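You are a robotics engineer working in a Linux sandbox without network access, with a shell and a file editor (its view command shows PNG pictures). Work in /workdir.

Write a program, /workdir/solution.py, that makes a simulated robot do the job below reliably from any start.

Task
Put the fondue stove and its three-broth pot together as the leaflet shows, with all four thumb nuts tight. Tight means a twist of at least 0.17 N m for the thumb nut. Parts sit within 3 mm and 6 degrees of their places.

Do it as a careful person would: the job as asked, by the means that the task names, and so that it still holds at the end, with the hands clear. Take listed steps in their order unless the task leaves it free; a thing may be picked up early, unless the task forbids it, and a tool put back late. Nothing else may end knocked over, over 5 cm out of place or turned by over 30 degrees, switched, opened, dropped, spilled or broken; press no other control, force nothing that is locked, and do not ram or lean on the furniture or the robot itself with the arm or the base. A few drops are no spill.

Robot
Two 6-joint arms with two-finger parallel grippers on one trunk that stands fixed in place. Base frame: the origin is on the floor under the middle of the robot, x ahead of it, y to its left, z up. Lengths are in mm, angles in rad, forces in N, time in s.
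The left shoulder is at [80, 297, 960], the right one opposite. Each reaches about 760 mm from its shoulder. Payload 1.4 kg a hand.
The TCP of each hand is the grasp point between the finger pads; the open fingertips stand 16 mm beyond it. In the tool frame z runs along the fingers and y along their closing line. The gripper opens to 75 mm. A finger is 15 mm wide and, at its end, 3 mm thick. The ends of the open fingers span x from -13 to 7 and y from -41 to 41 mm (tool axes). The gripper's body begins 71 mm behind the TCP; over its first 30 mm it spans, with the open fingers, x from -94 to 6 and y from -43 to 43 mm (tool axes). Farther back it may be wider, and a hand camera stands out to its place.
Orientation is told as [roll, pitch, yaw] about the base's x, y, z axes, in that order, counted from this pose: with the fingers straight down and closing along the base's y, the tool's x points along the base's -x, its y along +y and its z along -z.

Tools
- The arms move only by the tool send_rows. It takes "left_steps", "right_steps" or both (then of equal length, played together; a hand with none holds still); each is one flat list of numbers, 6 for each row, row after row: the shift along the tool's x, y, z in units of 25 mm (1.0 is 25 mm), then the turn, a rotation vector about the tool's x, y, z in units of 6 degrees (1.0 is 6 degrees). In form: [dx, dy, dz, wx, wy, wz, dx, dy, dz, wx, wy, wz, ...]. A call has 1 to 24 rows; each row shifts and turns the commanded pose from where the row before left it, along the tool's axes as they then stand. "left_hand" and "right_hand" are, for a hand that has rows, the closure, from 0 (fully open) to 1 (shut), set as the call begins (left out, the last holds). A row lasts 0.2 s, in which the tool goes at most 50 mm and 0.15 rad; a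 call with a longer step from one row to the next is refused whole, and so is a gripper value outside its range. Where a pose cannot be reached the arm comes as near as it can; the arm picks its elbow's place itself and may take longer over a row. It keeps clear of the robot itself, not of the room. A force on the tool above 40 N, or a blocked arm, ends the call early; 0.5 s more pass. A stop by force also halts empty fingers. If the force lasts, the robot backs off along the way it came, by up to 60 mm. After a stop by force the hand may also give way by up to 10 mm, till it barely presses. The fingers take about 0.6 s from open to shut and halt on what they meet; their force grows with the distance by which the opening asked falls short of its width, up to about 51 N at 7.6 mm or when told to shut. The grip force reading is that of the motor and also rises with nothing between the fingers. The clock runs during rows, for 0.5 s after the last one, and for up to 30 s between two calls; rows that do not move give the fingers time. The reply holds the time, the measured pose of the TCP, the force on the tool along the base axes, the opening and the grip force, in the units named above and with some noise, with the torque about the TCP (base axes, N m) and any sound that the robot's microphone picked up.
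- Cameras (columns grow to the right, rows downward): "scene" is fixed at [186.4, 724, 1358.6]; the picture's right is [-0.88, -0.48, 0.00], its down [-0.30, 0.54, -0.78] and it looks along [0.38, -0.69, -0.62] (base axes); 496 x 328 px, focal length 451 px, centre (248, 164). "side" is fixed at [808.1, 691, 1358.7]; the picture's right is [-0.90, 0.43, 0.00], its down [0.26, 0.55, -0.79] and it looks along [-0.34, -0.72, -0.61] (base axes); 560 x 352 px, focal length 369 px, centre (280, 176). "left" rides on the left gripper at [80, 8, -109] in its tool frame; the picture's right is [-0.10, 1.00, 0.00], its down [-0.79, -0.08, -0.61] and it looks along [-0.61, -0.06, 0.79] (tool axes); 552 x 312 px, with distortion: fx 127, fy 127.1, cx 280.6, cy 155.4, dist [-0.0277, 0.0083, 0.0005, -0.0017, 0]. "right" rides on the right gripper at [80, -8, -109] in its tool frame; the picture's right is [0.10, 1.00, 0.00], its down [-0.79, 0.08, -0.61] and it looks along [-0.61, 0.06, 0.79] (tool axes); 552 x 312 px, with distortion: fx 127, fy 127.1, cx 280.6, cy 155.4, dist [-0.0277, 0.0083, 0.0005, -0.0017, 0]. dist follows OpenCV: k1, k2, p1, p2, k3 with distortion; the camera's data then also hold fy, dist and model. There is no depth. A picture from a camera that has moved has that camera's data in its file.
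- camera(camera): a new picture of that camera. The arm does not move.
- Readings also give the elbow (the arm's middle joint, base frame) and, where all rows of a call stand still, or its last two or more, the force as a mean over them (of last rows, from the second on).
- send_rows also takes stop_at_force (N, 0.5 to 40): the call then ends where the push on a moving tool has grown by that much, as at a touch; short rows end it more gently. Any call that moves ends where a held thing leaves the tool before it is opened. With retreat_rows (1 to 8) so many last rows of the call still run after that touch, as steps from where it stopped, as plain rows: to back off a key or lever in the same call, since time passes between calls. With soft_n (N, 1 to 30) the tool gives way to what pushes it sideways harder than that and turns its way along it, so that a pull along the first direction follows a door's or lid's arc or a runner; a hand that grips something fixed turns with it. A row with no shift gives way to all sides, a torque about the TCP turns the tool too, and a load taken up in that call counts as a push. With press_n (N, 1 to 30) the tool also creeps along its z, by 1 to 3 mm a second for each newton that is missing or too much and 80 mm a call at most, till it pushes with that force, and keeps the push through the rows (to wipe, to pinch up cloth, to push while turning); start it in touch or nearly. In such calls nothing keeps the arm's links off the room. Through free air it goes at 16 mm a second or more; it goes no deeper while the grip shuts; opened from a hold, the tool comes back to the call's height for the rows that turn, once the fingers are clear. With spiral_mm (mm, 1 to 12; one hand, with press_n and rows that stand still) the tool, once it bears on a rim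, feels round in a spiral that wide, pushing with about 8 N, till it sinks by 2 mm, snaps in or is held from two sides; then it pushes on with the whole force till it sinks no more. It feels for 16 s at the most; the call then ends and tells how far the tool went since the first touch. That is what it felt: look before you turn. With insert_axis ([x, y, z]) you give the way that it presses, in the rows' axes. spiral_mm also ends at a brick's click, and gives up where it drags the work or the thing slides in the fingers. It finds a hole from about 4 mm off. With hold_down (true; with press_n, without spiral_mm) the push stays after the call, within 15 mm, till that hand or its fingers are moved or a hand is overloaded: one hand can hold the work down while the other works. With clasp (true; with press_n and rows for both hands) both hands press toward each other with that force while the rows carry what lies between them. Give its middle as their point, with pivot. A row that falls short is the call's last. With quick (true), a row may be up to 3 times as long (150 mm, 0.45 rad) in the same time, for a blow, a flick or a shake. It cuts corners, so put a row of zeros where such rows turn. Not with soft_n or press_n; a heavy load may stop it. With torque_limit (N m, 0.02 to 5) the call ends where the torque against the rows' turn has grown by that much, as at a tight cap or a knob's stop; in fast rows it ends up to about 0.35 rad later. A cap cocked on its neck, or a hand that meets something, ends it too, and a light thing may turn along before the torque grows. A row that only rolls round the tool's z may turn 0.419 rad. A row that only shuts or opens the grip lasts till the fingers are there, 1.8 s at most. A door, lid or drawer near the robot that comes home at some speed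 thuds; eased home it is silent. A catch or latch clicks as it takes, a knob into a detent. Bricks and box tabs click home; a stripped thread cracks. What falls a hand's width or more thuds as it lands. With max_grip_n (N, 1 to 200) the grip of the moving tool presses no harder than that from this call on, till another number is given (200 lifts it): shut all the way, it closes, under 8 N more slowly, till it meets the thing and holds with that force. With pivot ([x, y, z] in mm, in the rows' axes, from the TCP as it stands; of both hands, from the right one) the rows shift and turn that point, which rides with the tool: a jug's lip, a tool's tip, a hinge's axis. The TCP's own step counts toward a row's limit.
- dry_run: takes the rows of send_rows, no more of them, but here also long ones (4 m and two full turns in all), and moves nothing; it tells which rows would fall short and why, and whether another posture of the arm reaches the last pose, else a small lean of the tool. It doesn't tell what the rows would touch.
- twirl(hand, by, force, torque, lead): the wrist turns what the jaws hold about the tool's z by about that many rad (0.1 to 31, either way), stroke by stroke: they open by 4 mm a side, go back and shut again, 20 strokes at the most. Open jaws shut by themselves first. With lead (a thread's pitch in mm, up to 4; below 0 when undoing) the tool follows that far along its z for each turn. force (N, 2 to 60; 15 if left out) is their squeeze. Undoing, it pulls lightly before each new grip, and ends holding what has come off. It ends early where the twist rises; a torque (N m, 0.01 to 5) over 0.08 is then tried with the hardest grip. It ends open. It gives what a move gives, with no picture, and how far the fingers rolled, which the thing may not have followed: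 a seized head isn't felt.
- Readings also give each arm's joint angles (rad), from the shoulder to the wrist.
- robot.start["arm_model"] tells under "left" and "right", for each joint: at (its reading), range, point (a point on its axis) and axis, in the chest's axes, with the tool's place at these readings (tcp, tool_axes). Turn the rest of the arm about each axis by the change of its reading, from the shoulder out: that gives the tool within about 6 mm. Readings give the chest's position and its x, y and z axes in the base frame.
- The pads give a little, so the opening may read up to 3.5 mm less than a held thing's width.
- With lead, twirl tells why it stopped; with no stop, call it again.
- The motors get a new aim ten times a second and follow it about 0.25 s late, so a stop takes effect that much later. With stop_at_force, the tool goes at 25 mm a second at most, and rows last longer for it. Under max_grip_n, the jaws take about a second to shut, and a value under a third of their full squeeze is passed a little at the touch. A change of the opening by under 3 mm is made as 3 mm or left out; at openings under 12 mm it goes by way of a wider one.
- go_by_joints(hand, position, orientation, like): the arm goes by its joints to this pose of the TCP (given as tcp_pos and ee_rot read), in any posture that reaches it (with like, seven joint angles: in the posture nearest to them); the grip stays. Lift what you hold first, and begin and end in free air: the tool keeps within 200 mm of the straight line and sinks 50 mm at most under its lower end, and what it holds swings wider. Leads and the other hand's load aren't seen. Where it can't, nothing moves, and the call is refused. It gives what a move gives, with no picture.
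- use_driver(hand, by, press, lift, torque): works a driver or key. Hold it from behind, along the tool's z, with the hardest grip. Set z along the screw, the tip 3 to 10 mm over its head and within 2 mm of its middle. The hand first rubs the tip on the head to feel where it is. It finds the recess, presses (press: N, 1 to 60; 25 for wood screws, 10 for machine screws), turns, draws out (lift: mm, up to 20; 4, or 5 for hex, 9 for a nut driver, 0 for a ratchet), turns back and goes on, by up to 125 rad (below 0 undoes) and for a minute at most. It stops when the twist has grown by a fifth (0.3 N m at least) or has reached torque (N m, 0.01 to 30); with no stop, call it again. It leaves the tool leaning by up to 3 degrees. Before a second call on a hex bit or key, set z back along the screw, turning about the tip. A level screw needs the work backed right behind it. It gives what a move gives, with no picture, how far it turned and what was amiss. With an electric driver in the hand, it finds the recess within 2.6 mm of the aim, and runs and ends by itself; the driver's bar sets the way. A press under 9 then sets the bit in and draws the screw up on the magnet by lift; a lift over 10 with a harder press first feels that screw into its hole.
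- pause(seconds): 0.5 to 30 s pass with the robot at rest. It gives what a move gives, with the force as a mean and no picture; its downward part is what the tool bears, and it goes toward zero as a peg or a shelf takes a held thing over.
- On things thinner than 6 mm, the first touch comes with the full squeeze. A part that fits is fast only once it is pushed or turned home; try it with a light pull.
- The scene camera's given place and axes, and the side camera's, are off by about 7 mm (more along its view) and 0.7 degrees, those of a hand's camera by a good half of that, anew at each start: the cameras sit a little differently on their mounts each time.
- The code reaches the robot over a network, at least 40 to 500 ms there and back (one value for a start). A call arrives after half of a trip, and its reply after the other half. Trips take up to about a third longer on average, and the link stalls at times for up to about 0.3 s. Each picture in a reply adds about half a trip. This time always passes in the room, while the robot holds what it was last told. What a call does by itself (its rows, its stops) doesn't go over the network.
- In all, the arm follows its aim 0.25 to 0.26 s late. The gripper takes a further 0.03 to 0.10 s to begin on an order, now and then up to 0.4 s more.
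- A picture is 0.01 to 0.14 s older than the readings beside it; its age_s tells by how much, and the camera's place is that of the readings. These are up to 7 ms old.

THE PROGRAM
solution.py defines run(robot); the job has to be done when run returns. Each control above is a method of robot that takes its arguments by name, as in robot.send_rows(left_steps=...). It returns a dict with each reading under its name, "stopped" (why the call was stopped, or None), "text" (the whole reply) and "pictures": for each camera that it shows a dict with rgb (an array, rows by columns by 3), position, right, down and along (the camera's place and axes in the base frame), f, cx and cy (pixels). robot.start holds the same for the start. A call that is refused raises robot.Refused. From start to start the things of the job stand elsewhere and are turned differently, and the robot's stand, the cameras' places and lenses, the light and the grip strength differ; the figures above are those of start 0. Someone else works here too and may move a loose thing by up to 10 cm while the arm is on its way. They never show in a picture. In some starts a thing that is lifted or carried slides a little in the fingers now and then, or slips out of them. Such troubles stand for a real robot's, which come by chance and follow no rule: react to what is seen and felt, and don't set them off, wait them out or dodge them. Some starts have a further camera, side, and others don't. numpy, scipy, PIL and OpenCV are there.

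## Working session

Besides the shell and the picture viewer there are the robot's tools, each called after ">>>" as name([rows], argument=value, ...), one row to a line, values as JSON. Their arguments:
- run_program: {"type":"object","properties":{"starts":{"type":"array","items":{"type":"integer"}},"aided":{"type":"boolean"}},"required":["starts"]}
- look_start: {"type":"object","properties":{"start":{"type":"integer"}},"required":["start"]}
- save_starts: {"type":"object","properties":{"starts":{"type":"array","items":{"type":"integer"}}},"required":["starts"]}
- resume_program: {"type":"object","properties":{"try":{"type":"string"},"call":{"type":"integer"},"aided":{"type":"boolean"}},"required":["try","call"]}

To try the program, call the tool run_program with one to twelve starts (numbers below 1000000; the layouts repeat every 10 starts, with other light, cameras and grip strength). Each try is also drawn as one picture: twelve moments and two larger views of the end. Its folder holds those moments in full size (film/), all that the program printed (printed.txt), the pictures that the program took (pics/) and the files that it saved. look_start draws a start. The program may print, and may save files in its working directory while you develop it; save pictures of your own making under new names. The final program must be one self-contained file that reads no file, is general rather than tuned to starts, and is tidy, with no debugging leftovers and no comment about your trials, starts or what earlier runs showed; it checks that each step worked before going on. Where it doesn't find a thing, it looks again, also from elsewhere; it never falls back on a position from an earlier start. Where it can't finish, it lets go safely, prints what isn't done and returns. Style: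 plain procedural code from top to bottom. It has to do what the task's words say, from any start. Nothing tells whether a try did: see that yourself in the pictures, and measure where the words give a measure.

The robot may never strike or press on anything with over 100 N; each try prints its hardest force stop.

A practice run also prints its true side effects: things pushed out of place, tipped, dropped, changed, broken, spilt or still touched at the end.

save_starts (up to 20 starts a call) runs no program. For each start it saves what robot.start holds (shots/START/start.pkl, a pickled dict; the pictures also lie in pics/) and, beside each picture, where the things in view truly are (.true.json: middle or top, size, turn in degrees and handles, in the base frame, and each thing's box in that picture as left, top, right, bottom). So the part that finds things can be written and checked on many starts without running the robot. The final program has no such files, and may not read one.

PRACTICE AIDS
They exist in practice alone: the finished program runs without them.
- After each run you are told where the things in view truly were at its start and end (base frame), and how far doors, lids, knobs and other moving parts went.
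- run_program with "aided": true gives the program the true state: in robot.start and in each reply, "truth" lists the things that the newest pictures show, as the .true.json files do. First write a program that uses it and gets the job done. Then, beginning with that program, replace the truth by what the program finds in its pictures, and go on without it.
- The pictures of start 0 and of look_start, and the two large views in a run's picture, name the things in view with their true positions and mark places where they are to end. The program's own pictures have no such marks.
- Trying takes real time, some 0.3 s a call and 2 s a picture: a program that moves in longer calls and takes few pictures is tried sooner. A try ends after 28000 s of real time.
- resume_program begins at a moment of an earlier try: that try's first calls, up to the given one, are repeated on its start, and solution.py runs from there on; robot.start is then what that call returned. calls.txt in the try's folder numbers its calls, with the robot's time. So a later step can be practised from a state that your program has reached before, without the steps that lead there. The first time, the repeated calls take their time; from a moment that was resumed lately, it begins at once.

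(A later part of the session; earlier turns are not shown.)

```bash
cd /workdir; cat src/i_work.py
```

```text
# ---------------------------------------------------------------- handling parts


def lead(arm, goal, opening=None):
    """Takes a hand to a pose in free air."""
    for _ in range(3):
        way = route(arm, goal)
        check(way, f"there is no way for the {arm['name']} hand")
        glide({arm["name"]: way}, opening=opening)
        if norm(gap(goal, tool(arm)) * LEVER) < 40:
            return
    check(False, f"the {arm['name']} hand falls short")


def send_home(arm):
    home = station(*HOMES[arm["name"]])
    if norm(gap(home, tool(arm)) * LEVER) > 40:
        lead(arm, home)


def travel(arm, goal, opening=None):
    """Takes a hand to a pose in free air; the other hand goes out of its way first, unless it grips something."""
    for other in ARMS.values():
        if other is not arm and other["opening"] > 0:
            send_home(other)
    lead(arm, goal, opening)


def rise(arm, height):
    """Lifts a hand straight up, as far as it can follow."""
    poses = shifted(tool(arm), np.outer(np.linspace(height, 0, 8), UP))
    glide({arm["name"]: [poses[np.argmax(solve(arm, poses, arm["angles"])[1] < 1)]]}, pace=12)


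def state(part):
    return f"{part['kind']} {part['support']:.2f}/{part['shown']:.0f}"


def grasp(part, arm, grip, opening):
    """Brings the open fingers round a part, guided by the hand's camera, and shuts them on it."""
    facts, name = GRIPS[part["kind"]], arm["name"]
    travel(arm, shifted(pose_of(part) @ grip, UP * 45), opening)
    for height in (min(facts["top"] - facts["low"] + 4, 30), 0):
        before = pose_of(part)
        unsettle(part, doubts(4, 0, 0, 4) if height else doubts(1, 0, 0, 1))
        view = look(name, WIDE)
        regain(part, view, doubts(5, 0, 0, 5))
        note(" hover", state(part), gap(pose_of(part), before)[[0, 1, 5]] * [1, 1, 1 / DEG])
        review(view)
        if not shows(part) and np.allclose(pose_of(part), before, atol=20):
            find_near(part, [view])
        check(shows(part) and part["found"] and norm(gap(pose_of(part), before) * LEVER) < 40, f"the {part['kind']} has moved")
        goal = shifted(pose_of(part) @ grip, UP * height)
        glide({name: [goal]}, pace=10)
        check(gap(tool(arm), goal)[2] < 5, f"the fingers don't get round the {part['kind']}")
        settle(arm, goal, 2 if height else 1.5, 2)
    note(" at", err(inv(grip) @ inv(pose_of(part)) @ tool(arm)))
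    set_jaws(arm, 0)
    arm["held"] = arm["width"]
    note(" width", arm["width"], WORLD["reply"][name + "_grasp_force"])
    check(max(facts["width"] - 5, 0.4) < arm["width"] < facts["width"] + 4, f"the grip on the {part['kind']} is not right")


def look_at_load(arm, slide, droop=0.2):
    """Looks how the held part sits; it may have slid down between the pads, swung in them or drooped to one side."""
    part, pose = arm["load"], tool(arm)
    unsettle(part, slide * np.array([0.3, 0.1, 1, droop * DEG, 1.3 * DEG, 0.3 * DEG]), upright(*pose[:3, 3], bearing(pose[:3, 1]) - 90 * DEG))
    view = look(arm["name"], WIDE if slide > 1 else (4, 3, 2, 2))
    regain(part, view, doubts(3, 4, 6, 4), pose[:3, 3])
    return view


def pick(part, arm, grip):
    WORLD["failed"].append(pose_of(part) @ grip)
    grasp(part, arm, grip, GRIPS[part["kind"]]["opening"])
    aside = (inv(tool(arm)) @ pose_of(part) @ grip)[1, 3]
    part["offset"] = inv(pose_of(part["carrier"])) @ shifted(pose_of(part), -aside * tool(arm)[:3, 1])
    unsettle(part, doubts(1, 0.2, 0.5, 1))
    view = look(arm["name"])
    regain(part, view, doubts(2, 1, 4, 6), tool(arm)[:3, 3])
    part["came_from"], part["seat"] = pose_of(part), None
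    hand_over(part, arm)
    arm["load"] = part
    note(" shut", state(part), err(part["offset"] @ grip))
    arm["lag_cov"][:, 0, 0] += (0.3 * DEG) ** 2
    rise(arm, 35)
    look_at_load(arm, 1.5, 1.5 if "wall" in GRIPS[part["kind"]] else 0.3)
    note(" lifted", state(part), err(part["offset"] @ grip), arm["width"], WORLD["reply"][arm["name"] + "_ft_force"])


def held_at(part, pose, height=0.0):
    """The TCP's pose with the held part so far above a pose."""
    return shifted(pose, UP * height) @ inv(part["offset"])


def steer(arm, place):
    """Brings the foot of the held part very close to a place."""
    for _ in range(6):
        foot = pose_of(arm["load"])[:3, 3]
        if norm((place - foot) * [1, 1, 0.4]) < 0.5:
            break
        creep(arm, foot, place - foot)


def sink(arm, place, depth, firmness=2.2):
    """Lowers the held part from a place in small steps, till it is stopped or has gone so deep. Gives where its foot is."""
    foot, owed = pose_of(arm["load"])[:3, 3], 0
    while owed < firmness and foot[2] > place[2] - depth:
        aside = (place - foot)[:2] * (foot[2] > place[2] - 2.5)
        creep(arm, foot, np.r_[aside, -1.8])
        above, foot = foot, pose_of(arm["load"])[:3, 3]
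        owed = 0.75 * owed + 1.8 - (above - foot)[2]
    return foot


def let_go(arm, opening):
    """Takes the push off the fingers, opens them and lifts them away."""
    glide({arm["name"]: [shifted(tool(arm), UP * 0.3)]}, free=False)
    if arm["load"]:
        hand_over(arm["load"], None)
    arm["load"] = None
    set_jaws(arm, opening)
    arm["lag_cov"][:, 0, 0] += (0.3 * DEG) ** 2
    rise(arm, 42)


def set_down(arm, spot):
    """Stands or lays the held part at a spot."""
    part = arm["load"]
    travel(arm, held_at(part, spot, 30))
    look_at_load(arm, 1.5)
    glide({arm["name"]: [held_at(part, spot, 5)]}, pace=10)
    sink(arm, spot[:3, 3] + 5 * UP, 14)
    let_go(arm, GRIPS[part["kind"]]["opening"])
    reset(part, shifted(spot, (pose_of(part) - spot)[:3, 3] * [1, 1, 0]), doubts(3, 0.1, 0.1, 3))
    view = look(arm["name"], WIDE)
    regain(part, view, doubts(5, 0, 0, 5))
    note(" parked", state(part), err(inv(spot) @ pose_of(part)))
    if not shows(part):
        find_near(part, [view])


def tow(part):
    """Drags a part that lies just out of reach nearer. The fingers pinch its wall aslant, which swings it in."""
    facts, plans = GRIPS[part["kind"]], []
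    holds = grips_of({**facts, "low": facts["top"] - 8})
    sides = np.array([-1, 1])
    for slant in np.radians([15, 25, 35, 45]):
        pinches = frame(heading(COURSES[:, None, None] + sides * 90 * DEG) * facts["wall"])
        slanted = pinches @ frame(axes=rot(np.outer(-slant * sides, UP))) @ inv(pinches) @ holds
        opening = facts["opening"] + 14 * np.tan(slant)
        for name, cost in pick_costs(part, slanted, opening).items():
            plans.append({"cost": cost.min() + 3 * slant, "arm": ARMS[name], "opening": opening,
                          "grip": slanted[np.unravel_index(cost.argmin(), cost.shape)]})
    plan = cheapest(plans)
    check(np.isfinite(plan["cost"]), f"the {part['kind']} is out of reach")
    arm = plan["arm"]
    note("tow", part["kind"], arm["name"], f"cost {plan['cost']:.1f} opening {plan['opening']:.0f}")
    WORLD["failed"].append(pose_of(part) @ plan["grip"])
    grasp(part, arm, plan["grip"], plan["opening"])
    pull = 15 * heading(bearing(arm["points"][0] - tool(arm)[:3, 3]))
    glide({arm["name"]: [shifted(tool(arm), pull)]}, pace=5, free=False)
    let_go(arm, facts["opening"])
    part["found"] = False
    find_near(part, [look(arm["name"], WIDE)])


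def draw_base():
    """Pulls the base a little nearer by its front rods, if its back rods are hard to reach and the way is free."""
    base = PARTS[0]
    goal = upright(*WORLD["first_place"] - (45, 0, 0))
    rods = apply(pose_of(base), np.c_[CORNERS, np.zeros(4)])[:, :2]
    stretch = np.min([norm(rods - arm["points"][0, :2]) for arm in ARMS.values()], 0).max()
    swept = np.concatenate([apply(pose, SKINS["base"]) for pose in between([pose_of(base), goal], 10)])
    if stretch < 640 or norm(gap(goal, pose_of(base))[:2]) < 20 or room_round(swept, *filter(on_stove, PARTS)).min() < 6:
        return
    grips = {}
    for name, side in SIDES.items():
        holds = shifted(HOLDS["base"], (-67, 67 * side, 0))
        cost = pick_costs(base, holds)[name] + pose_costs(ARMS[name], goal @ holds, 30, known_parts(*filter(on_stove, PARTS)), base, 45)
        cost[side * np.sin(COURSES) > -0.3] = np.inf
        if not np.isfinite(cost.min()):
            return
        grips[name] = holds[np.unravel_index(cost.argmin(), cost.shape)]
    note("draw base", f"{stretch:.0f}", err(pose_of(base)))
    for name, grip in grips.items():
        grasp(base, ARMS[name], grip, GRIPS["base"]["opening"])
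    start = pose_of(base)
    before = {name: tool(arm) for name, arm in ARMS.items()}
    glide({name: [goal @ inv(start) @ pose] for name, pose in before.items()}, pace=4, free=False)
    moved = np.mean([gap(tool(arm), before[name])[:3] for name, arm in ARMS.items()], 0)
    base["offset"] = shifted(start, moved * [1, 1, 0])
    unsettle(base, doubts(4, 0, 0, 2))
    for arm in ARMS.values():
        let_go(arm, GRIPS["base"]["opening"])
        regain(base, look(arm["name"], WIDE), doubts(5, 0, 0, 3))
    note(" drawn", state(base), moved, err(pose_of(base)))


# ---------------------------------------------------------------- putting the stove together


def place_of(seat):
    """The pose that a seat asks of its part; in a stack, as near to the stove's axis as the part below allows."""
    pose = pose_of(PARTS[0]) @ seat["offset"]
    if seat["on"] != "base":
        pose[:2, 3] += 0.7 * (pose_of(named(seat["on"])[0]) - pose)[:2, 3]
    return pose


def look_at_stove(arm, doubt):
    """Looks where the base has slid to, and how the held part sits."""
    unsettle(PARTS[0], doubts(doubt, 0, 0, doubt / 2.5))
    view = look_at_load(arm, doubt / 2) if arm["load"] else look(arm["name"], WIDE)
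    regain(PARTS[0], view, doubts(5, 0, 0, 3))
    return view


def feed_in(arm, seat):
    """Lowers the held part into the mouth of its seat; where it only meets the rim, lifts it and tries close by."""
    part, entry = arm["load"], seat["entry"]
    offsets = lattice((-5, -5), (5, 5), 0.25)
    sight = heading(bearing(pose_of(part)[:3, 3] - pose_of(CAMERAS[arm["name"]])[:3, 3]))
    chances = (1 + norm(offsets - 0.35 * np.outer(offsets @ sight, sight)) ** 2 / 2.5) ** -3
    for attempt in range(18):
        if attempt % 3 == 0:
            settle(arm, held_at(part, place_of(seat), entry + 6), 1.3, 3)
            look_at_stove(arm, 1)
            settle(arm, held_at(part, place_of(seat), entry + 5), 1.6, 2)
        mouth = place_of(seat)[:3, 3] + UP * entry
        aim = offsets[ndimage.gaussian_filter(chances.reshape(41, 41), 3).argmax()]
        steer(arm, mouth + aim + 3 * UP)
        above = pose_of(part)[:3, 3] - mouth
        reached = sink(arm, mouth + aim + 3 * UP, 8.5, 2.2 + 0.08 * attempt) - mouth
        note(" peck", state(part), aim[:2], above, reached, gap(pose_of(part), place_of(seat))[3:] / DEG)
        if reached[2] < -min(3.5, 0.5 * entry):
            return
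        chances *= 1 - 0.8 * np.exp(-0.5 * (norm(offsets[:, :2] - reached[:2]) / 1.0) ** 4)
        creep(arm, mouth + reached, 3.5 * UP)
    check(False, f"the {part['kind']} doesn't go into its seat")


def sits(part, seat):
    """Whether a part showed in its seat in the last picture."""
    off = gap(pose_of(part), place_of(seat))
    turn = abs(off[5]) if KINDS[part["kind"]]["period"] else 0
    return shows(part) and norm(off[:2]) < 3 and abs(off[2]) < 3 and norm(off[3:5]) < 4.5 * DEG and turn < 4 * DEG


def put(arm, seat):
    """Carries the held part to its seat, lets it down and makes sure that it sits there."""
    part, base = arm["load"], PARTS[0]
    travel(arm, held_at(part, place_of(seat), seat["entry"] + 18))
    view = look_at_stove(arm, 3)
    note(" over", state(part), state(base), err(inv(place_of(seat)) @ pose_of(part)))
    if base["shown"] > 30 and not shows(base):
        find_near(base, [view])
        check(False, "the base has moved")
    feed_in(arm, seat)
    if seat["entry"] > 12:
        glide({arm["name"]: [held_at(part, place_of(seat), 4)]}, pace=7, free=False)
    sink(arm, place_of(seat)[:3, 3] + 20 * UP, 28)
    note(" down", gap(pose_of(part), place_of(seat)) / [1, 1, 1, DEG, DEG, DEG], WORLD["reply"][arm["name"] + "_ft_force"])
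    let_go(arm, GRIPS[part["kind"]]["opening"])
    hand_over(part, base)
    believe(part, place_of(seat), doubts(3, 2, 2, 20))
    unsettle(part, doubts(1.5, 1.5, 2, 2))
    regain(part, look_at_stove(arm, 1.5), doubts(4, 4, 4, 4))
    note(" left", state(part), gap(pose_of(part), place_of(seat)) / [1, 1, 1, DEG, DEG, DEG], state(base), err(pose_of(base))[[0, 1, 5]])
    part["found"] = shows(part)
    check(sits(part, seat), f"the {part['kind']} doesn't sit in its place")
    part["seat"] = seat


def arc(nut, grip, start, end, step):
    """The TCP's poses as it goes clockwise round a nut, from the angle start to end."""
    count = int(abs(end - start) / step) + 1
    return [pose_of(nut) @ upright(0, 0, 1.5, -angle) @ grip for angle in np.linspace(start, end, count + 1)[1:]]


def tighten(nut):
    """Runs a nut down its thread, stroke by stroke, till two strokes in a row are stopped by its twist."""
    plan = best_strokes(nut)
    check(np.isfinite(plan["cost"]), "no hand can turn a nut")
    arm, grip, name = plan["arm"], plan["grip"], plan["arm"]["name"]
    note("tighten", name, f"span {plan['span'] / DEG:.0f} tilt {180 - lean_of(grip) / DEG:.0f} cost {plan['cost']:.1f}")
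    travel(arm, shifted(pose_of(nut) @ grip, UP * 30), 38)
    turned, unseen, angle, stops = 0, np.inf, 0, 0
    while stops < 2:
        check(turned < 10 * 2 * np.pi, "a nut doesn't get tight")
        if unseen > 100 * DEG:
            unsettle(nut, doubts(0.1, 0.5, 0.1, 0))
            regain(nut, look_at_stove(arm, 2), doubts(2, 3, 2, 0))
            note("  seen", f"{turned / 2 / np.pi:.1f}", state(nut), err(nut["offset"])[:3], state(PARTS[0]), err(pose_of(PARTS[0]))[[0, 1, 5]])
            unseen = 0
        way_back = arc(nut, grip, angle, 0, 7.5 * DEG)
        glide({name: way_back}, pace=40 if angle else 10)
        settle(arm, way_back[-1], 2, 2)
        set_jaws(arm, 20)
        nut["found"] = 21 < arm["width"] < 29
        check(nut["found"], "a nut has left its rod")
        before = tool(arm)
        stopped = glide({name: arc(nut, grip, 0, plan["span"], (1.5 if stops else 5) * DEG)}, free=False, torque_limit=0.25)
        angle = -gap(tool(arm), before)[5]
        note("  stroke", f"{angle / DEG:.0f}", arm["width"], WORLD["reply"][name + "_grasp_force"], WORLD["reply"][name + "_moment"][2], WORLD["reply"][name + "_ft_force"])
        stops = (stops + 1 if angle < 20 * DEG else 1) if stopped else 0
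        turned, unseen = turned + angle, unseen + angle
        nut["offset"] = shifted(nut["offset"], -UP * angle / (2 * np.pi))
        set_jaws(arm, 38)
    rise(arm, 40)
    unsettle(nut, doubts(0.1, 1, 0.1, 0))
    look_at_stove(arm, 2)
    note(" tight", f"{turned / 2 / np.pi:.2f}", state(nut), err(nut["offset"])[:3])
    check(nut["offset"][2, 3] < SEATS["nut"]["height"] - 3.5, "a nut is stuck on its thread")


def advance(seat):
    """Does the next thing toward filling a seat: fits a part, or first makes that possible."""
    kind, goal = seat["kind"], place_of(seat)
    parts = [part for part in named(kind) if part["found"] and not part["seat"]]
    parts = [part for part in parts if on_stove(part)] or [part for part in parts if not lying(part)] or parts
    check(parts, f"no {kind} is to be seen")
    if lying(parts[0]):
        plan = best_righting(parts[0])
    else:
        holds = HOLDS[kind]
        places = place_costs(parts[0], holds, goal, seat["entry"] + 18)
        picks = [pick_costs(part, holds) for part in parts]
        plan = cheapest({**best_transfer(part, holds, costs, places, goal, KINDS[kind]["period"]), "last": True}
                        for part, costs in zip(parts, picks))
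        costs, part = min(zip(picks, parts), key=lambda pair: least(pair[0]))
        if plan["cost"] > 7 and np.isfinite(least(costs)):
            plan = cheapest([plan, best_relay(part, costs, places, goal)])
        if not np.isfinite(least(costs)):
            plan = cheapest(best_clearing(part) for part in parts)
            if not np.isfinite(plan["cost"]) and "wall" in GRIPS[kind]:
                return tow(part)
    check(np.isfinite(plan["cost"]), f"no grip takes the {kind} to its place")
    note("fit" if "last" in plan else "relay", plan["part"]["kind"], plan["goal"][:2, 3], plan["arm"]["name"], f"cost {plan['cost']:.1f} tilt {180 - lean_of(plan['grip']) / DEG:.0f}")
    pick(plan["part"], plan["arm"], plan["grip"])
    if "last" in plan:
        seat["offset"] = seat["offset"] @ inv(goal) @ plan["goal"]
        put(plan["arm"], seat)
    else:
        set_down(plan["arm"], plan["goal"])


def recover():
    """After a mishap: puts back what is still held, frees the hands and looks for what is lost."""
    for arm in ARMS.values():
        part = arm["load"]
        if holding(arm):
            rise(arm, 20 + max(0, TABLE + 125 - pose_of(part)[2, 3]) * (norm(middle_of(part)[:2] - middle_of(PARTS[0])[:2]) < 120))
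            set_down(arm, part["came_from"])
        elif part:
            hand_over(part, None)
            arm["load"], part["found"] = None, False
            rise(arm, 40)
            views = [look(arm["name"], WIDE)]
            travel(arm, (station(*HOMES[arm["name"]]) + 0)[:], 75)
            views.append(look(arm["name"], WIDE))
            find_near(part, views)
        elif arm["opening"] < 75 and tool(arm)[2, 3] < TABLE + 240:
            let_go(arm, max(arm["opening"], min(arm["width"] + 16, 75)))
    search()


def filled_by(seat):
    return next((part for part in PARTS if part["seat"] is seat and part["found"]), None)


def fill(seat):
    """Gets a seat filled, and a nut tight, in spite of mishaps. Tells whether that worked."""
    calm = not missing()
    for _ in range(10):
        try:
            if not calm:
                recover()
            if seat["kind"] != "nut" and not any(leg["seat"] for leg in named("leg")):
                draw_base()
            if not filled_by(seat):
                advance(seat)
            if filled_by(seat):
                if seat["kind"] == "nut":
                    tighten(filled_by(seat))
                WORLD["failed"].clear()
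                return True
            calm = not missing()
        except (RuntimeError, WORLD["robot"].Refused) as trouble:
            note("TROUBLE", trouble)
            calm = False
    return False


def list_seats():
    return [{**facts, "kind": kind, "done": False, "offset": upright(*spot, facts["height"], facts.get("yaw", 0))}
            for kind, facts in SEATS.items() for spot in (CORNERS if KINDS[kind]["count"] > 1 else [(0, 0)])]


def assemble():
    for seat in WORLD["seats"]:
        seat["done"] = seat["done"] or fill(seat)
        if not seat["done"]:
            break
```

```bash
cd /workdir; cat src/a_math.py src/b0_solids.py src/b1_shapes.py src/b2_kinds.py src/c_see.py
```

```text
import cv2
import numpy as np
from scipy import ndimage
from scipy.spatial import ConvexHull, cKDTree
from scipy.spatial.transform import Rotation

# ---------------------------------------------------------------- frames

DEG = np.pi / 180
UP = np.array([0.0, 0.0, 1.0])
TABLE = 740.0
FINGERS_DOWN = np.diag([-1.0, 1.0, -1.0])


def check(condition, trouble):
    if not condition:
        raise RuntimeError(trouble)


def rot(vector):
    vector = np.array(vector, float)
    return Rotation.from_rotvec(vector.reshape(-1, 3)).as_matrix().reshape(vector.shape + (3,))


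def rotvec(matrix):
    return Rotation.from_matrix(matrix[..., :3, :3]).as_rotvec()


def frame(position=(0, 0, 0), axes=np.eye(3)):
    position = np.asarray(position, float)
    pose = np.zeros(np.broadcast_shapes(position.shape[:-1], axes.shape[:-2]) + (4, 4))
    pose[..., :3, :3], pose[..., :3, 3], pose[..., 3, 3] = axes, position, 1
    return pose


def squared(axes):
    u, _, vt = np.linalg.svd(np.column_stack(axes))
    return u @ vt


def upright(x, y, z, yaw=0.0):
    return frame((x, y, z), rot(UP * yaw))


def inv(pose):
    return np.linalg.inv(pose)


def apply(pose, points):
    return np.asarray(points, float) @ pose[:3, :3].T + pose[:3, 3]


def nudged(pose, step):
    """The pose shifted by step[:3] and turned about its own origin by step[3:], in base axes."""
    return frame(pose[..., :3, 3] + step[..., :3], rot(step[..., 3:]) @ pose[..., :3, :3])


def gap(pose, other):
    """The step that nudges other onto pose."""
    turn = pose[..., :3, :3] @ np.swapaxes(other[..., :3, :3], -1, -2)
    return np.concatenate([pose[..., :3, 3] - other[..., :3, 3], rotvec(turn)], -1)


def shifted(pose, shift):
    return frame(pose[..., :3, 3] + shift, pose[..., :3, :3])


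def skew(vector):
    return np.cross(np.eye(3), vector)


def adjoint(pose):
    """Takes a small shift and turn in a pose's own axes to the same motion about the base frame's origin."""
    axes = pose[:3, :3]
    return np.block([[axes, skew(pose[:3, 3]) @ axes], [np.zeros((3, 3)), axes]])


def yaw_of(pose):
    return np.arctan2(pose[1, 0] - pose[0, 1], pose[0, 0] + pose[1, 1])


def lean_of(pose):
    return np.arccos(np.clip(pose[..., 2, 2], -1, 1))


def wrap(angle, period=2 * np.pi):
    return (angle + period / 2) % period - period / 2


def norm(vectors):
    return np.linalg.norm(vectors, axis=-1)


def unit(vectors):
    return vectors / np.maximum(norm(vectors), 1e-9)[..., None]


def heading(angle):
    return np.stack([np.cos(angle), np.sin(angle), np.zeros_like(angle, float)], -1)


def bearing(vectors):
    return np.arctan2(vectors[..., 1], vectors[..., 0])


def aimed(course, tilt):
    """The tool's axes with the jaws closing level and the fingers leaning by tilt toward the course."""
    course, tilt = np.broadcast_arrays(course, tilt)
    return rot(np.multiply.outer(course, UP)) @ rot(np.multiply.outer(tilt, [0, -1, 0])) @ FINGERS_DOWN

# ---------------------------------------------------------------- shapes
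# A look has a colour, on a table of brightness 160, and spreads of log brightness and of two hues.

LOOKS = {"unknown": None, "blind": None, "mirror": None, "rod": None,
         "table": ((160, 160, 157), (0.6, 0.06, 0.08)), "black": ((30, 30, 31), (0.5, 0.12, 0.12)),
         "finger": ((40, 40, 40), (0.5, 0.12, 0.12)), "slate": ((82, 85, 90), (0.4, 0.06, 0.07)),
         "steel": ((108, 108, 115), (0.55, 0.05, 0.07)),
         "dim": ((84, 84, 91), (0.55, 0.05, 0.07)), "blue": ((42, 72, 118), (0.6, 0.25, 0.35)),
         "paste": ((65, 140, 205), (0.5, 0.2, 0.25)), "brass": ((108, 85, 37), (0.6, 0.12, 0.22)),
         "wood": ((108, 81, 57), (0.5, 0.1, 0.14)), "hole": ((45, 32, 18), (0.9, 0.3, 0.4)),
         "red": ((100, 47, 45), (0.5, 0.35, 0.2)), "cream": ((120, 114, 99), (0.5, 0.07, 0.08))}
LOOK = {name: k for k, name in enumerate(LOOKS)}
VAGUE = np.array([look is None for look in LOOKS.values()])
COLOURS, SPREADS = np.array([look or ((0, 0, 0), (1, 1, 1)) for look in LOOKS.values()]).swapaxes(0, 1)


def lathe(profile, looks, at=(0, 0)):
    """A turned solid: its profile of (radius, height) runs outward below and upward outside."""
    profile = np.array(profile, float)
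    low, high = profile[:, 1].min(), profile[:, 1].max()
    at = np.array([at[0], at[1], 0.0])
    circles = profile[:-1] if np.all(profile[0] == profile[-1]) else profile
    return {"profile": profile, "at": at, "circles": circles[circles[:, 0] > 0],
            "looks": np.array([LOOK[name] for name in looks]),
            "middle": at + UP * (low + high) / 2, "reach": np.hypot(profile[:, 0].max(), (high - low) / 2)}


def block(corners, look):
    """A convex solid round its corners."""
    corners = np.array(corners, float)
    hull = ConvexHull(corners)
    edges = [corners[np.delete(face, j)] for k, face in enumerate(hull.simplices)
             for j, other in enumerate(hull.neighbors[k])
             if other > k and hull.equations[k, :3] @ hull.equations[other, :3] < 0.9999]
    middle = corners.mean(0)
    return {"planes": np.unique(hull.equations.round(6), axis=0), "edges": edges, "corners": corners,
            "looks": np.array([LOOK[look]]), "middle": middle, "reach": norm(corners - middle).max()}


def slab(middle, half, look, yaw=0.0):
    signs = np.array([(x, y, z) for x in (-1, 1) for y in (-1, 1) for z in (-1, 1)])
    return block(apply(upright(*middle, yaw), signs * half), look)


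def mirrored(corners, side, look):
    return [block([(x, side * y, z) for x, y, z in corners], look)]


CORNERS = np.array([(67.0, 67.0), (67.0, -67.0), (-67.0, 67.0), (-67.0, -67.0)])
SHAPES = {
    "base": [slab((0, 0, 9), (87.5, 87.5, 9), "slate"), lathe([(48.5, 18.05), (0, 18.05)], ["mirror"])]
            + [lathe([(3, 18), (3, 119), (0, 119)], ["rod"] * 2, corner) for corner in CORNERS],
    "dish": [lathe([(0, 0), (47, 0), (47, 20), (44, 20), (44, 4), (34, 4), (34, 10.5), (30.7, 10), (30.7, 4), (0, 4)],
                   ["mirror", "mirror", "steel", "dim", "dim", "dim", "steel", "dim", "dim"])],
    "cup": [lathe([(0, 0), (29, 0), (29, 28), (26, 28), (26, 4), (0, 4)], ["black"] * 5)],
    "tin": [lathe([(0, 0), (25, 0), (25, 37), (21.3, 38), (0, 38)], ["blue", "blue", "blue", "paste"])],
    "cover": [lathe([(26, 0), (29, 0), (29, 19), (13.3, 19), (13.3, 16), (26, 16), (26, 0)], ["brass"] * 6)],
    "snuffer": [lathe([(0, 0), (12, 0), (12, 4), (25, 7), (25, 8.4), (7.8, 8.7), (7.8, 22), (0, 22)],
                      ["dim"] * 3 + ["steel"] * 2 + ["black"] * 2)],
    "leg": [lathe([(4.4, 0), (10.3, 0), (10.8, 0.5), (10.8, 79.5), (10.3, 80), (4.4, 80), (4.4, 0)], ["wood"] * 5 + ["hole"])],
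    "ring": [lathe([(57, 0), (76.3, 0), (76.3, 10), (57, 10), (57, 0)], ["black"] * 4)]
            + [lathe([(4, 0), (12.5, 0), (12.5, 10), (4, 10), (4, 0)], ["black"] * 4, corner) for corner in CORNERS]
            + [slab((*0.84 * corner, 5), (7, 7, 5), "black", bearing(corner)) for corner in CORNERS],
    "nut": [lathe([(3, 0), (11.3, 0), (12.5, 1.2), (12.5, 11.8), (11.3, 13), (3, 13), (3, 0)], ["brass"] * 5 + ["hole"])],
    "pot": [lathe([(0, 0), (55, 0), (55, 7), (66, 7), (70, 12), (70, 90), (67.5, 90), (67, 11), (0, 11)],
                  ["red"] * 6 + ["cream"] * 2)]
           + [slab((side * 84, 0, 69), (16, 15, 5), "black") for side in (-1, 1)],
    "divider": [lathe([(0, 76), (8.5, 76), (8.5, 96), (0, 96)], ["black"] * 3)]
               + [slab(33 * heading(turn) + 33 * UP, (33, 1, 33), "mirror", turn) for turn in np.radians([0, 120, 240])],
    "guard": [lathe([(63, 0), (66, 0), (66, 7.5), (72, 9), (47, 13), (47, 23), (43.5, 23), (43.5, 7.5), (63, 7.5), (63, 0)],
                    ["rod"] * 3 + ["mirror"] * 4 + ["rod"] * 2)],
}
FINGER_TIP = [(7, 0, 16), (7, 2.3, 16), (-4, 0, 16), (-4, 2, 16), (-16, 0, 3.6), (-16, 2, 3.6)]
FINGER_WAIST = [(7, 0, -10.7), (7, 7.2, -10.7), (-25.3, 0, -10.7), (-25.3, 3, -10.7)]
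FINGER_ROOT = [(7, 0, -48), (7, 22.7, -48), (-49, 0, -48), (-49, 10, -48)]
FINGER_MOUNT = [(x, y, z) for x in (9, -90) for y in (-2, 28) for z in (-46, -75)]
FINGER_HULL = FINGER_MOUNT + [(x, y, 22) for x in (12, -12) for y in (-5, 9)]
FINGERS = {side: mirrored(FINGER_TIP + FINGER_WAIST, side, "finger") + mirrored(FINGER_WAIST + FINGER_ROOT, side, "finger")
           + mirrored(FINGER_MOUNT, side, "blind") for side in (-1, 1)}
FINGER_BLINDS = {side: mirrored(FINGER_HULL, side, "blind") for side in (-1, 1)}
HAND = [slab((-43, 0, -80), (53, 50, 23), "blind"), slab((-43, 0, -150), (34, 34, 50), "blind")]
HAND_CAMERA = {side: [block(apply(frame((86.7, 8 * side, -117.7), rot((0, -0.66, 0))), slab((0, 0, 0), (15, 15, 15), "blind")["corners"]),
                            "blind"), slab((40, 5 * side, -118), (50, 12, 9), "blind")] for side in (-1, 1)}

# foot: radius on the table; period: degrees after which it looks the same (0: round);
# sure, likely: the scores that count as a find in one picture and in several.
KINDS = {
    "base": dict(count=1, foot=87, period=90, sure=0.42, likely=0.3),
    "pot": dict(count=1, foot=63, period=180, sure=0.33, likely=0.22),
    "ring": dict(count=1, foot=75, period=90, sure=0.45, likely=0.35),
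    "tin": dict(count=1, foot=25, period=0, sure=0.4, likely=0.3),
    "cover": dict(count=1, foot=29, period=0, sure=0.4, likely=0.3),
    "cup": dict(count=1, foot=29, period=0, sure=0.5, likely=0.35),
    "snuffer": dict(count=1, foot=25, period=0, sure=0.5, likely=0.3),
    "guard": dict(count=1, foot=72, period=0, sure=0.4, likely=0.22),
    "dish": dict(count=1, foot=45, period=0, sure=0.4, likely=0.24),
    "leg": dict(count=4, foot=11, period=0, sure=0.4, likely=0.27),
    "nut": dict(count=4, foot=12, period=0, sure=0.4, likely=0.3),
    "divider": dict(count=1, foot=20, period=120, sure=0.4, likely=0.28),
}
ROOM = (230, -640), (870, 540)

# width: what lies between the pads; opening: on the way there; low, top: the heights between which the pads hold;
# wall: for a part that is held by its wall, that wall's radius.
GRIPS = {
    "base": dict(width=6, opening=30, low=42, top=70),
    "dish": dict(width=3, opening=17, low=8, top=20, wall=45.5),
    "cup": dict(width=58, opening=75, low=11, top=28),
    "tin": dict(width=50, opening=67, low=27, top=38),
    "cover": dict(width=58, opening=75, low=3, top=19),
    "snuffer": dict(width=15, opening=33, low=10, top=22),
    "leg": dict(width=22, opening=42, low=45, top=80),
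    "ring": dict(width=18.5, opening=36, low=1.5, top=10, wall=66),
    "nut": dict(width=25, opening=42, low=1.5, top=13),
    "pot": dict(width=4, opening=22, low=58, top=90, wall=68.5),
    "divider": dict(width=17, opening=35, low=74, top=96),
    "guard": dict(width=4, opening=20, low=15, top=23, wall=45),
}

# The leaflet's steps in order. height: of the part's place above the table; entry: how far above
# that place it first meets its seat; yaw: its turn on the base, where that matters.
SEATS = {
    "dish": dict(on="base", height=12, entry=6),
    "cup": dict(on="dish", height=16, entry=6.5),
    "tin": dict(on="cup", height=20, entry=24),
    "cover": dict(on="tin", height=44, entry=14),
    "snuffer": dict(on="cover", height=59, entry=4),
    "leg": dict(on="base", height=18, entry=101),
    "ring": dict(on="base", height=98, entry=21),
    "nut": dict(on="base", height=114.5, entry=4.5),
    "pot": dict(on="ring", height=101, entry=7, yaw=90 * DEG),
    "divider": dict(on="pot", height=112, entry=79),
    "guard": dict(on="pot", height=183, entry=8),
}
# ---------------------------------------------------------------- pictures


def make_view(picture):
    """A picture with its camera's data, and its colours as brightness and two hues."""
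    rgb = np.asarray(picture["rgb"], np.float32)
    pose = frame(picture["position"], squared([picture["right"], picture["down"], picture["along"]]))
    soft = cv2.GaussianBlur(rgb, (0, 0), 2)
    plain = (soft.max(2) < 1.35 * soft.min(2)) & (soft.mean(2) > np.median(soft.mean(2))) & (soft.max(2) < 245)
    cast = np.median(soft[plain] / soft[plain].mean(1, keepdims=True), 0) if plain.sum() > 500 else np.ones(3)
    rgb = (rgb / cast).astype(np.float32)
    return {"pose": pose, "told": pose.copy(), "rgb": rgb, "tones": cv2.GaussianBlur(tones(rgb), (0, 0), 0.6),
            "focal": np.array([picture["f"], picture.get("fy", picture["f"])]),
            "centre": np.array([picture["cx"], picture["cy"]]) - 0.5,
            "dist": np.array(picture.get("dist", np.zeros(5)), float),
            "size": np.array(rgb.shape[1::-1]), "blinds": []}


def tones(rgb):
    red, green, blue = np.moveaxis(np.asarray(rgb, np.float32), -1, 0)
    return np.stack([(red + green + blue) / 3, 1.2 * (red - green), 0.6 * (red + green) - 1.2 * blue], -1)


TONES = tones(COLOURS)


def distort(view, flat):
    k1, k2, p1, p2, k3 = view["dist"]
    x, y = flat[..., 0], flat[..., 1]
    r2 = np.minimum(x * x + y * y, 8.0)
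    gain = 1 + r2 * (k1 + r2 * (k2 + r2 * k3))
    return np.stack([x * gain + 2 * p1 * x * y + p2 * (r2 + 2 * x * x),
                     y * gain + p1 * (r2 + 2 * y * y) + 2 * p2 * x * y], -1)


def project(view, points, pose=None):
    """The pixels of points; what lies behind the camera lands far outside the picture."""
    local = apply(inv(view["pose"] if pose is None else pose), points)
    pixels = distort(view, local[..., :2] / np.maximum(local[..., 2:], 1.0)) * view["focal"] + view["centre"]
    return np.where(local[..., 2:] > 5, pixels, -1e4)


def rays(view, pixels):
    seen = (np.asarray(pixels, float) - view["centre"]) / view["focal"]
    flat = seen.copy()
    for _ in range(12):
        flat += 0.6 * (seen - distort(view, flat))
    return unit(np.concatenate([flat, np.ones_like(flat[..., :1])], -1)) @ view["pose"][:3, :3].T


def within(view, pixels, margin=2.0):
    return np.all((pixels >= margin) & (pixels <= view["size"] - 1 - margin), -1)


def sample(image, pixels):
    shape = pixels.shape[:-1]
    spots = [pixels[..., 1].ravel(), pixels[..., 0].ravel()]
    if image.ndim == 2:
        return ndimage.map_coordinates(image, spots, order=1, mode="nearest").reshape(shape)
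    return np.stack([sample(image[..., k], pixels) for k in range(image.shape[2])], -1)


# ---------------------------------------------------------------- what a camera should see


def hit_lathe(solid, origin, directions):
    o = origin - solid["at"]
    r0, z0 = solid["profile"][:-1].T
    r1, z1 = solid["profile"][1:].T
    dx, dy, dz = directions.T[:, :, None]
    level = np.abs(z1 - z0) < 1e-6
    slope = (r1 - r0) / np.where(level, 1.0, z1 - z0)
    radius = r0 + slope * (o[2] - z0)
    a = dx * dx + dy * dy - (slope * dz) ** 2
    b = o[0] * dx + o[1] * dy - radius * slope * dz
    root = np.sqrt(b * b - a * (o[0] ** 2 + o[1] ** 2 - radius ** 2))
    best = np.full(a.shape, np.inf)
    for t in ((-b - root) / a, (-b + root) / a):
        z = o[2] + t * dz
        best = np.where(~level & (t > 1) & (t < best) & ((z - z0) * (z - z1) <= 0), t, best)
    t = (z0 - o[2]) / dz
    r = np.hypot(o[0] + t * dx, o[1] + t * dy)
    best = np.where(level & (t > 1) & ((r - r0) * (r - r1) <= 0), t, best)
    return best.min(1), solid["looks"][best.argmin(1)]


def hit_block(solid, origin, directions):
    normals, offsets = solid["planes"][:, :3], solid["planes"][:, 3]
    closing = directions @ normals.T
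    t = -(normals @ origin + offsets) / closing
    enter = np.where(closing < 0, t, -np.inf).max(1)
    leave = np.where(closing >= 0, t, np.inf).min(1)
    return np.where((enter < leave) & (enter > 1), enter, np.inf), np.full(len(t), solid["looks"][0])


def trace(things, origin, directions):
    """For each ray: how far it goes, the look of what it meets, and which thing that is (-1 for none)."""
    with np.errstate(all="ignore"):
        depth = np.where(directions[:, 2] < -1e-3, (TABLE - 0.3 - origin[2]) / directions[:, 2], np.inf)
        look = np.where(depth < 900, LOOK["table"], LOOK["unknown"])
        owner = np.full(len(directions), -1)
        for k, thing in enumerate(things):
            o, d = apply(inv(thing["pose"]), origin), directions @ thing["pose"][:3, :3]
            for solid in thing["shape"]:
                towards = solid["middle"] - o
                near = np.flatnonzero(towards @ towards - np.maximum(d @ towards, 0) ** 2 < solid["reach"] ** 2)
                if len(near):
                    t, looks = (hit_lathe if "profile" in solid else hit_block)(solid, o, d[near])
                    first = t < depth[near]
                    near = near[first]
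                    depth[near], look[near], owner[near] = t[first], looks[first], k
    return depth, look, owner


def outline(shape, eye, spacing):
    """Points, with their tangents, on all lines of a shape that may show as edges to an eye in its frame."""
    points, tangents = [], []

    def add_line(a, b):
        count = int(np.clip(round(norm(b - a) / spacing), 1, 40))
        points.append(a + np.outer((np.arange(count) + 0.5) / count, b - a))
        tangents.append(np.tile(unit(b - a), (count, 1)))

    for solid in shape:
        if "profile" not in solid:
            for a, b in solid["edges"]:
                add_line(a, b)
            continue
        o = eye - solid["at"]
        for radius, z in solid["circles"]:
            count = int(np.clip(2 * np.pi * radius / spacing, 10, 100))
            angles = np.arange(count) * 2 * np.pi / count
            points.append(solid["at"] + radius * heading(angles) + UP * z)
            tangents.append(heading(angles + np.pi / 2))
        for (r0, z0), (r1, z1) in zip(solid["profile"][:-1], solid["profile"][1:]):
            if z1 - z0 > 1.5:
                cosine = (r0 + (r1 - r0) / (z1 - z0) * (o[2] - z0)) / max(np.hypot(o[0], o[1]), 1e-6)
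                for side in (-1, 1) if abs(cosine) < 1 else ():
                    out = heading(np.arctan2(o[1], o[0]) + side * np.arccos(cosine))
                    add_line(solid["at"] + r0 * out + UP * z0, solid["at"] + r1 * out + UP * z1)
    return np.concatenate(points), np.concatenate(tangents)


def expected_edges(view, things, wanted, pixel_step=2.5):
    """The edges of the wanted things that the view should show, with the change of colour across each."""
    eye, axis = view["pose"][:3, 3], view["pose"][:3, 2]
    local, world, ahead, index = [], [], [], []
    for k in wanted:
        pose = things[k]["pose"]
        spacing = pixel_step * max((pose[:3, 3] - eye) @ axis, 70) / view["focal"][0]
        points, tangents = outline(things[k]["shape"], apply(inv(pose), eye), spacing)
        local.append(points)
        world.append(apply(pose, points))
        ahead.append(tangents @ pose[:3, :3].T)
        index.append(np.full(len(points), k))
    local, world, ahead, index = map(np.concatenate, (local, world, ahead, index))
    pixels = project(view, world)
    keep = within(view, pixels, 4)
    local, world, ahead, index, pixels = (a[keep] for a in (local, world, ahead, index, pixels))
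    along = unit(project(view, world + 0.01 * ahead) - pixels)
    across = unit(np.cross(world - eye, ahead))
    normals = np.stack([-along[:, 1], along[:, 0]], 1)
    scale = np.sum((project(view, world + 0.01 * across) - pixels) * normals, 1) / 0.01
    scale = np.where(np.abs(scale) < 1e-3, 1e-3, scale)
    offsets = np.array([-1.8, -0.01, 0.01, 1.8]) / scale[:, None]
    directions = unit((world - eye)[:, None] + offsets[..., None] * across[:, None])
    depth, look, owner = (a.reshape(-1, 4) for a in
                          trace(list(things) + view["blinds"], eye, directions.reshape(-1, 3)))
    behind = depth[:, 1:3] - norm(world - eye)[:, None]
    visible = (behind.min(1) > -3) & np.any((behind < 3) & (owner[:, 1:3] == index[:, None]), 1)
    visible &= (look[:, 1] != look[:, 2]) & np.all(look != LOOK["blind"], 1)
    change = TONES[look[:, 2]] - TONES[look[:, 1]]
    vague = VAGUE[look[:, 1]] | VAGUE[look[:, 2]]
    visible &= vague | (norm(change) > 15)
    clear = (look[:, 0] == look[:, 1]) & (look[:, 2] == look[:, 3])
    edges = {"local": local, "world": world, "thing": index, "pixel": pixels, "normal": normals,
             "change": unit(change), "vague": vague, "looks": look[:, 1:3], "slope": across * scale[:, None],
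             "outward": (owner[:, 1] == index) * 1.0 - (owner[:, 2] == index),
             "worth": np.where(clear, 1.0, 0.4) * np.where(vague, 0.5, 1.0)}
    return {key: value[visible] for key, value in edges.items()}


def edge_strength(view, edges, pixels, step=0.75):
    """How well the picture shows each expected edge at the given pixels (edges by trials by 2)."""
    normals = edges["normal"][:, None]
    low, high = sample(view["tones"], pixels - step * normals), sample(view["tones"], pixels + step * normals)
    change = (high - low) / (25 + (high[..., :1] + low[..., :1]).mean(1, keepdims=True) / 2)
    signed = np.sum(change * edges["change"][:, None], -1)
    return np.where(edges["vague"][:, None], 0.7 * norm(change), signed)


def match_edges(view, edges, reach):
    """Looks across each expected edge for the real one; gives how many pixels off it is and how much that counts."""
    shifts = np.arange(-reach - 0.5, reach + 0.75, 0.5)
    normals = edges["normal"][:, None]
    along = normals[..., ::-1] * [1, -1]
    line = edges["pixel"][:, None] + shifts[:, None] * normals
    strength = sum(edge_strength(view, edges, line + k * along) for k in (-0.8, 0.8)) / 2
    left, middle, right = strength[:, :-2], strength[:, 1:-1], strength[:, 2:]
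    peaks = np.where((middle >= left) & (middle > right), np.clip(middle, 0, None), 0)
    best = np.argmax(np.sqrt(peaks) * np.exp(-0.5 * (shifts[1:-1] / reach) ** 2 * 2), 1)
    rows = np.arange(len(best))
    a, b, c = left[rows, best], middle[rows, best], right[rows, best]
    shift = shifts[1:-1][best] + 0.25 * (a - c) / np.minimum(a - 2 * b + c, -1e-6)
    return np.clip(shift, -reach, reach), np.clip((peaks[rows, best] - 0.025) / 0.15, 0, 1) * edges["worth"]
```

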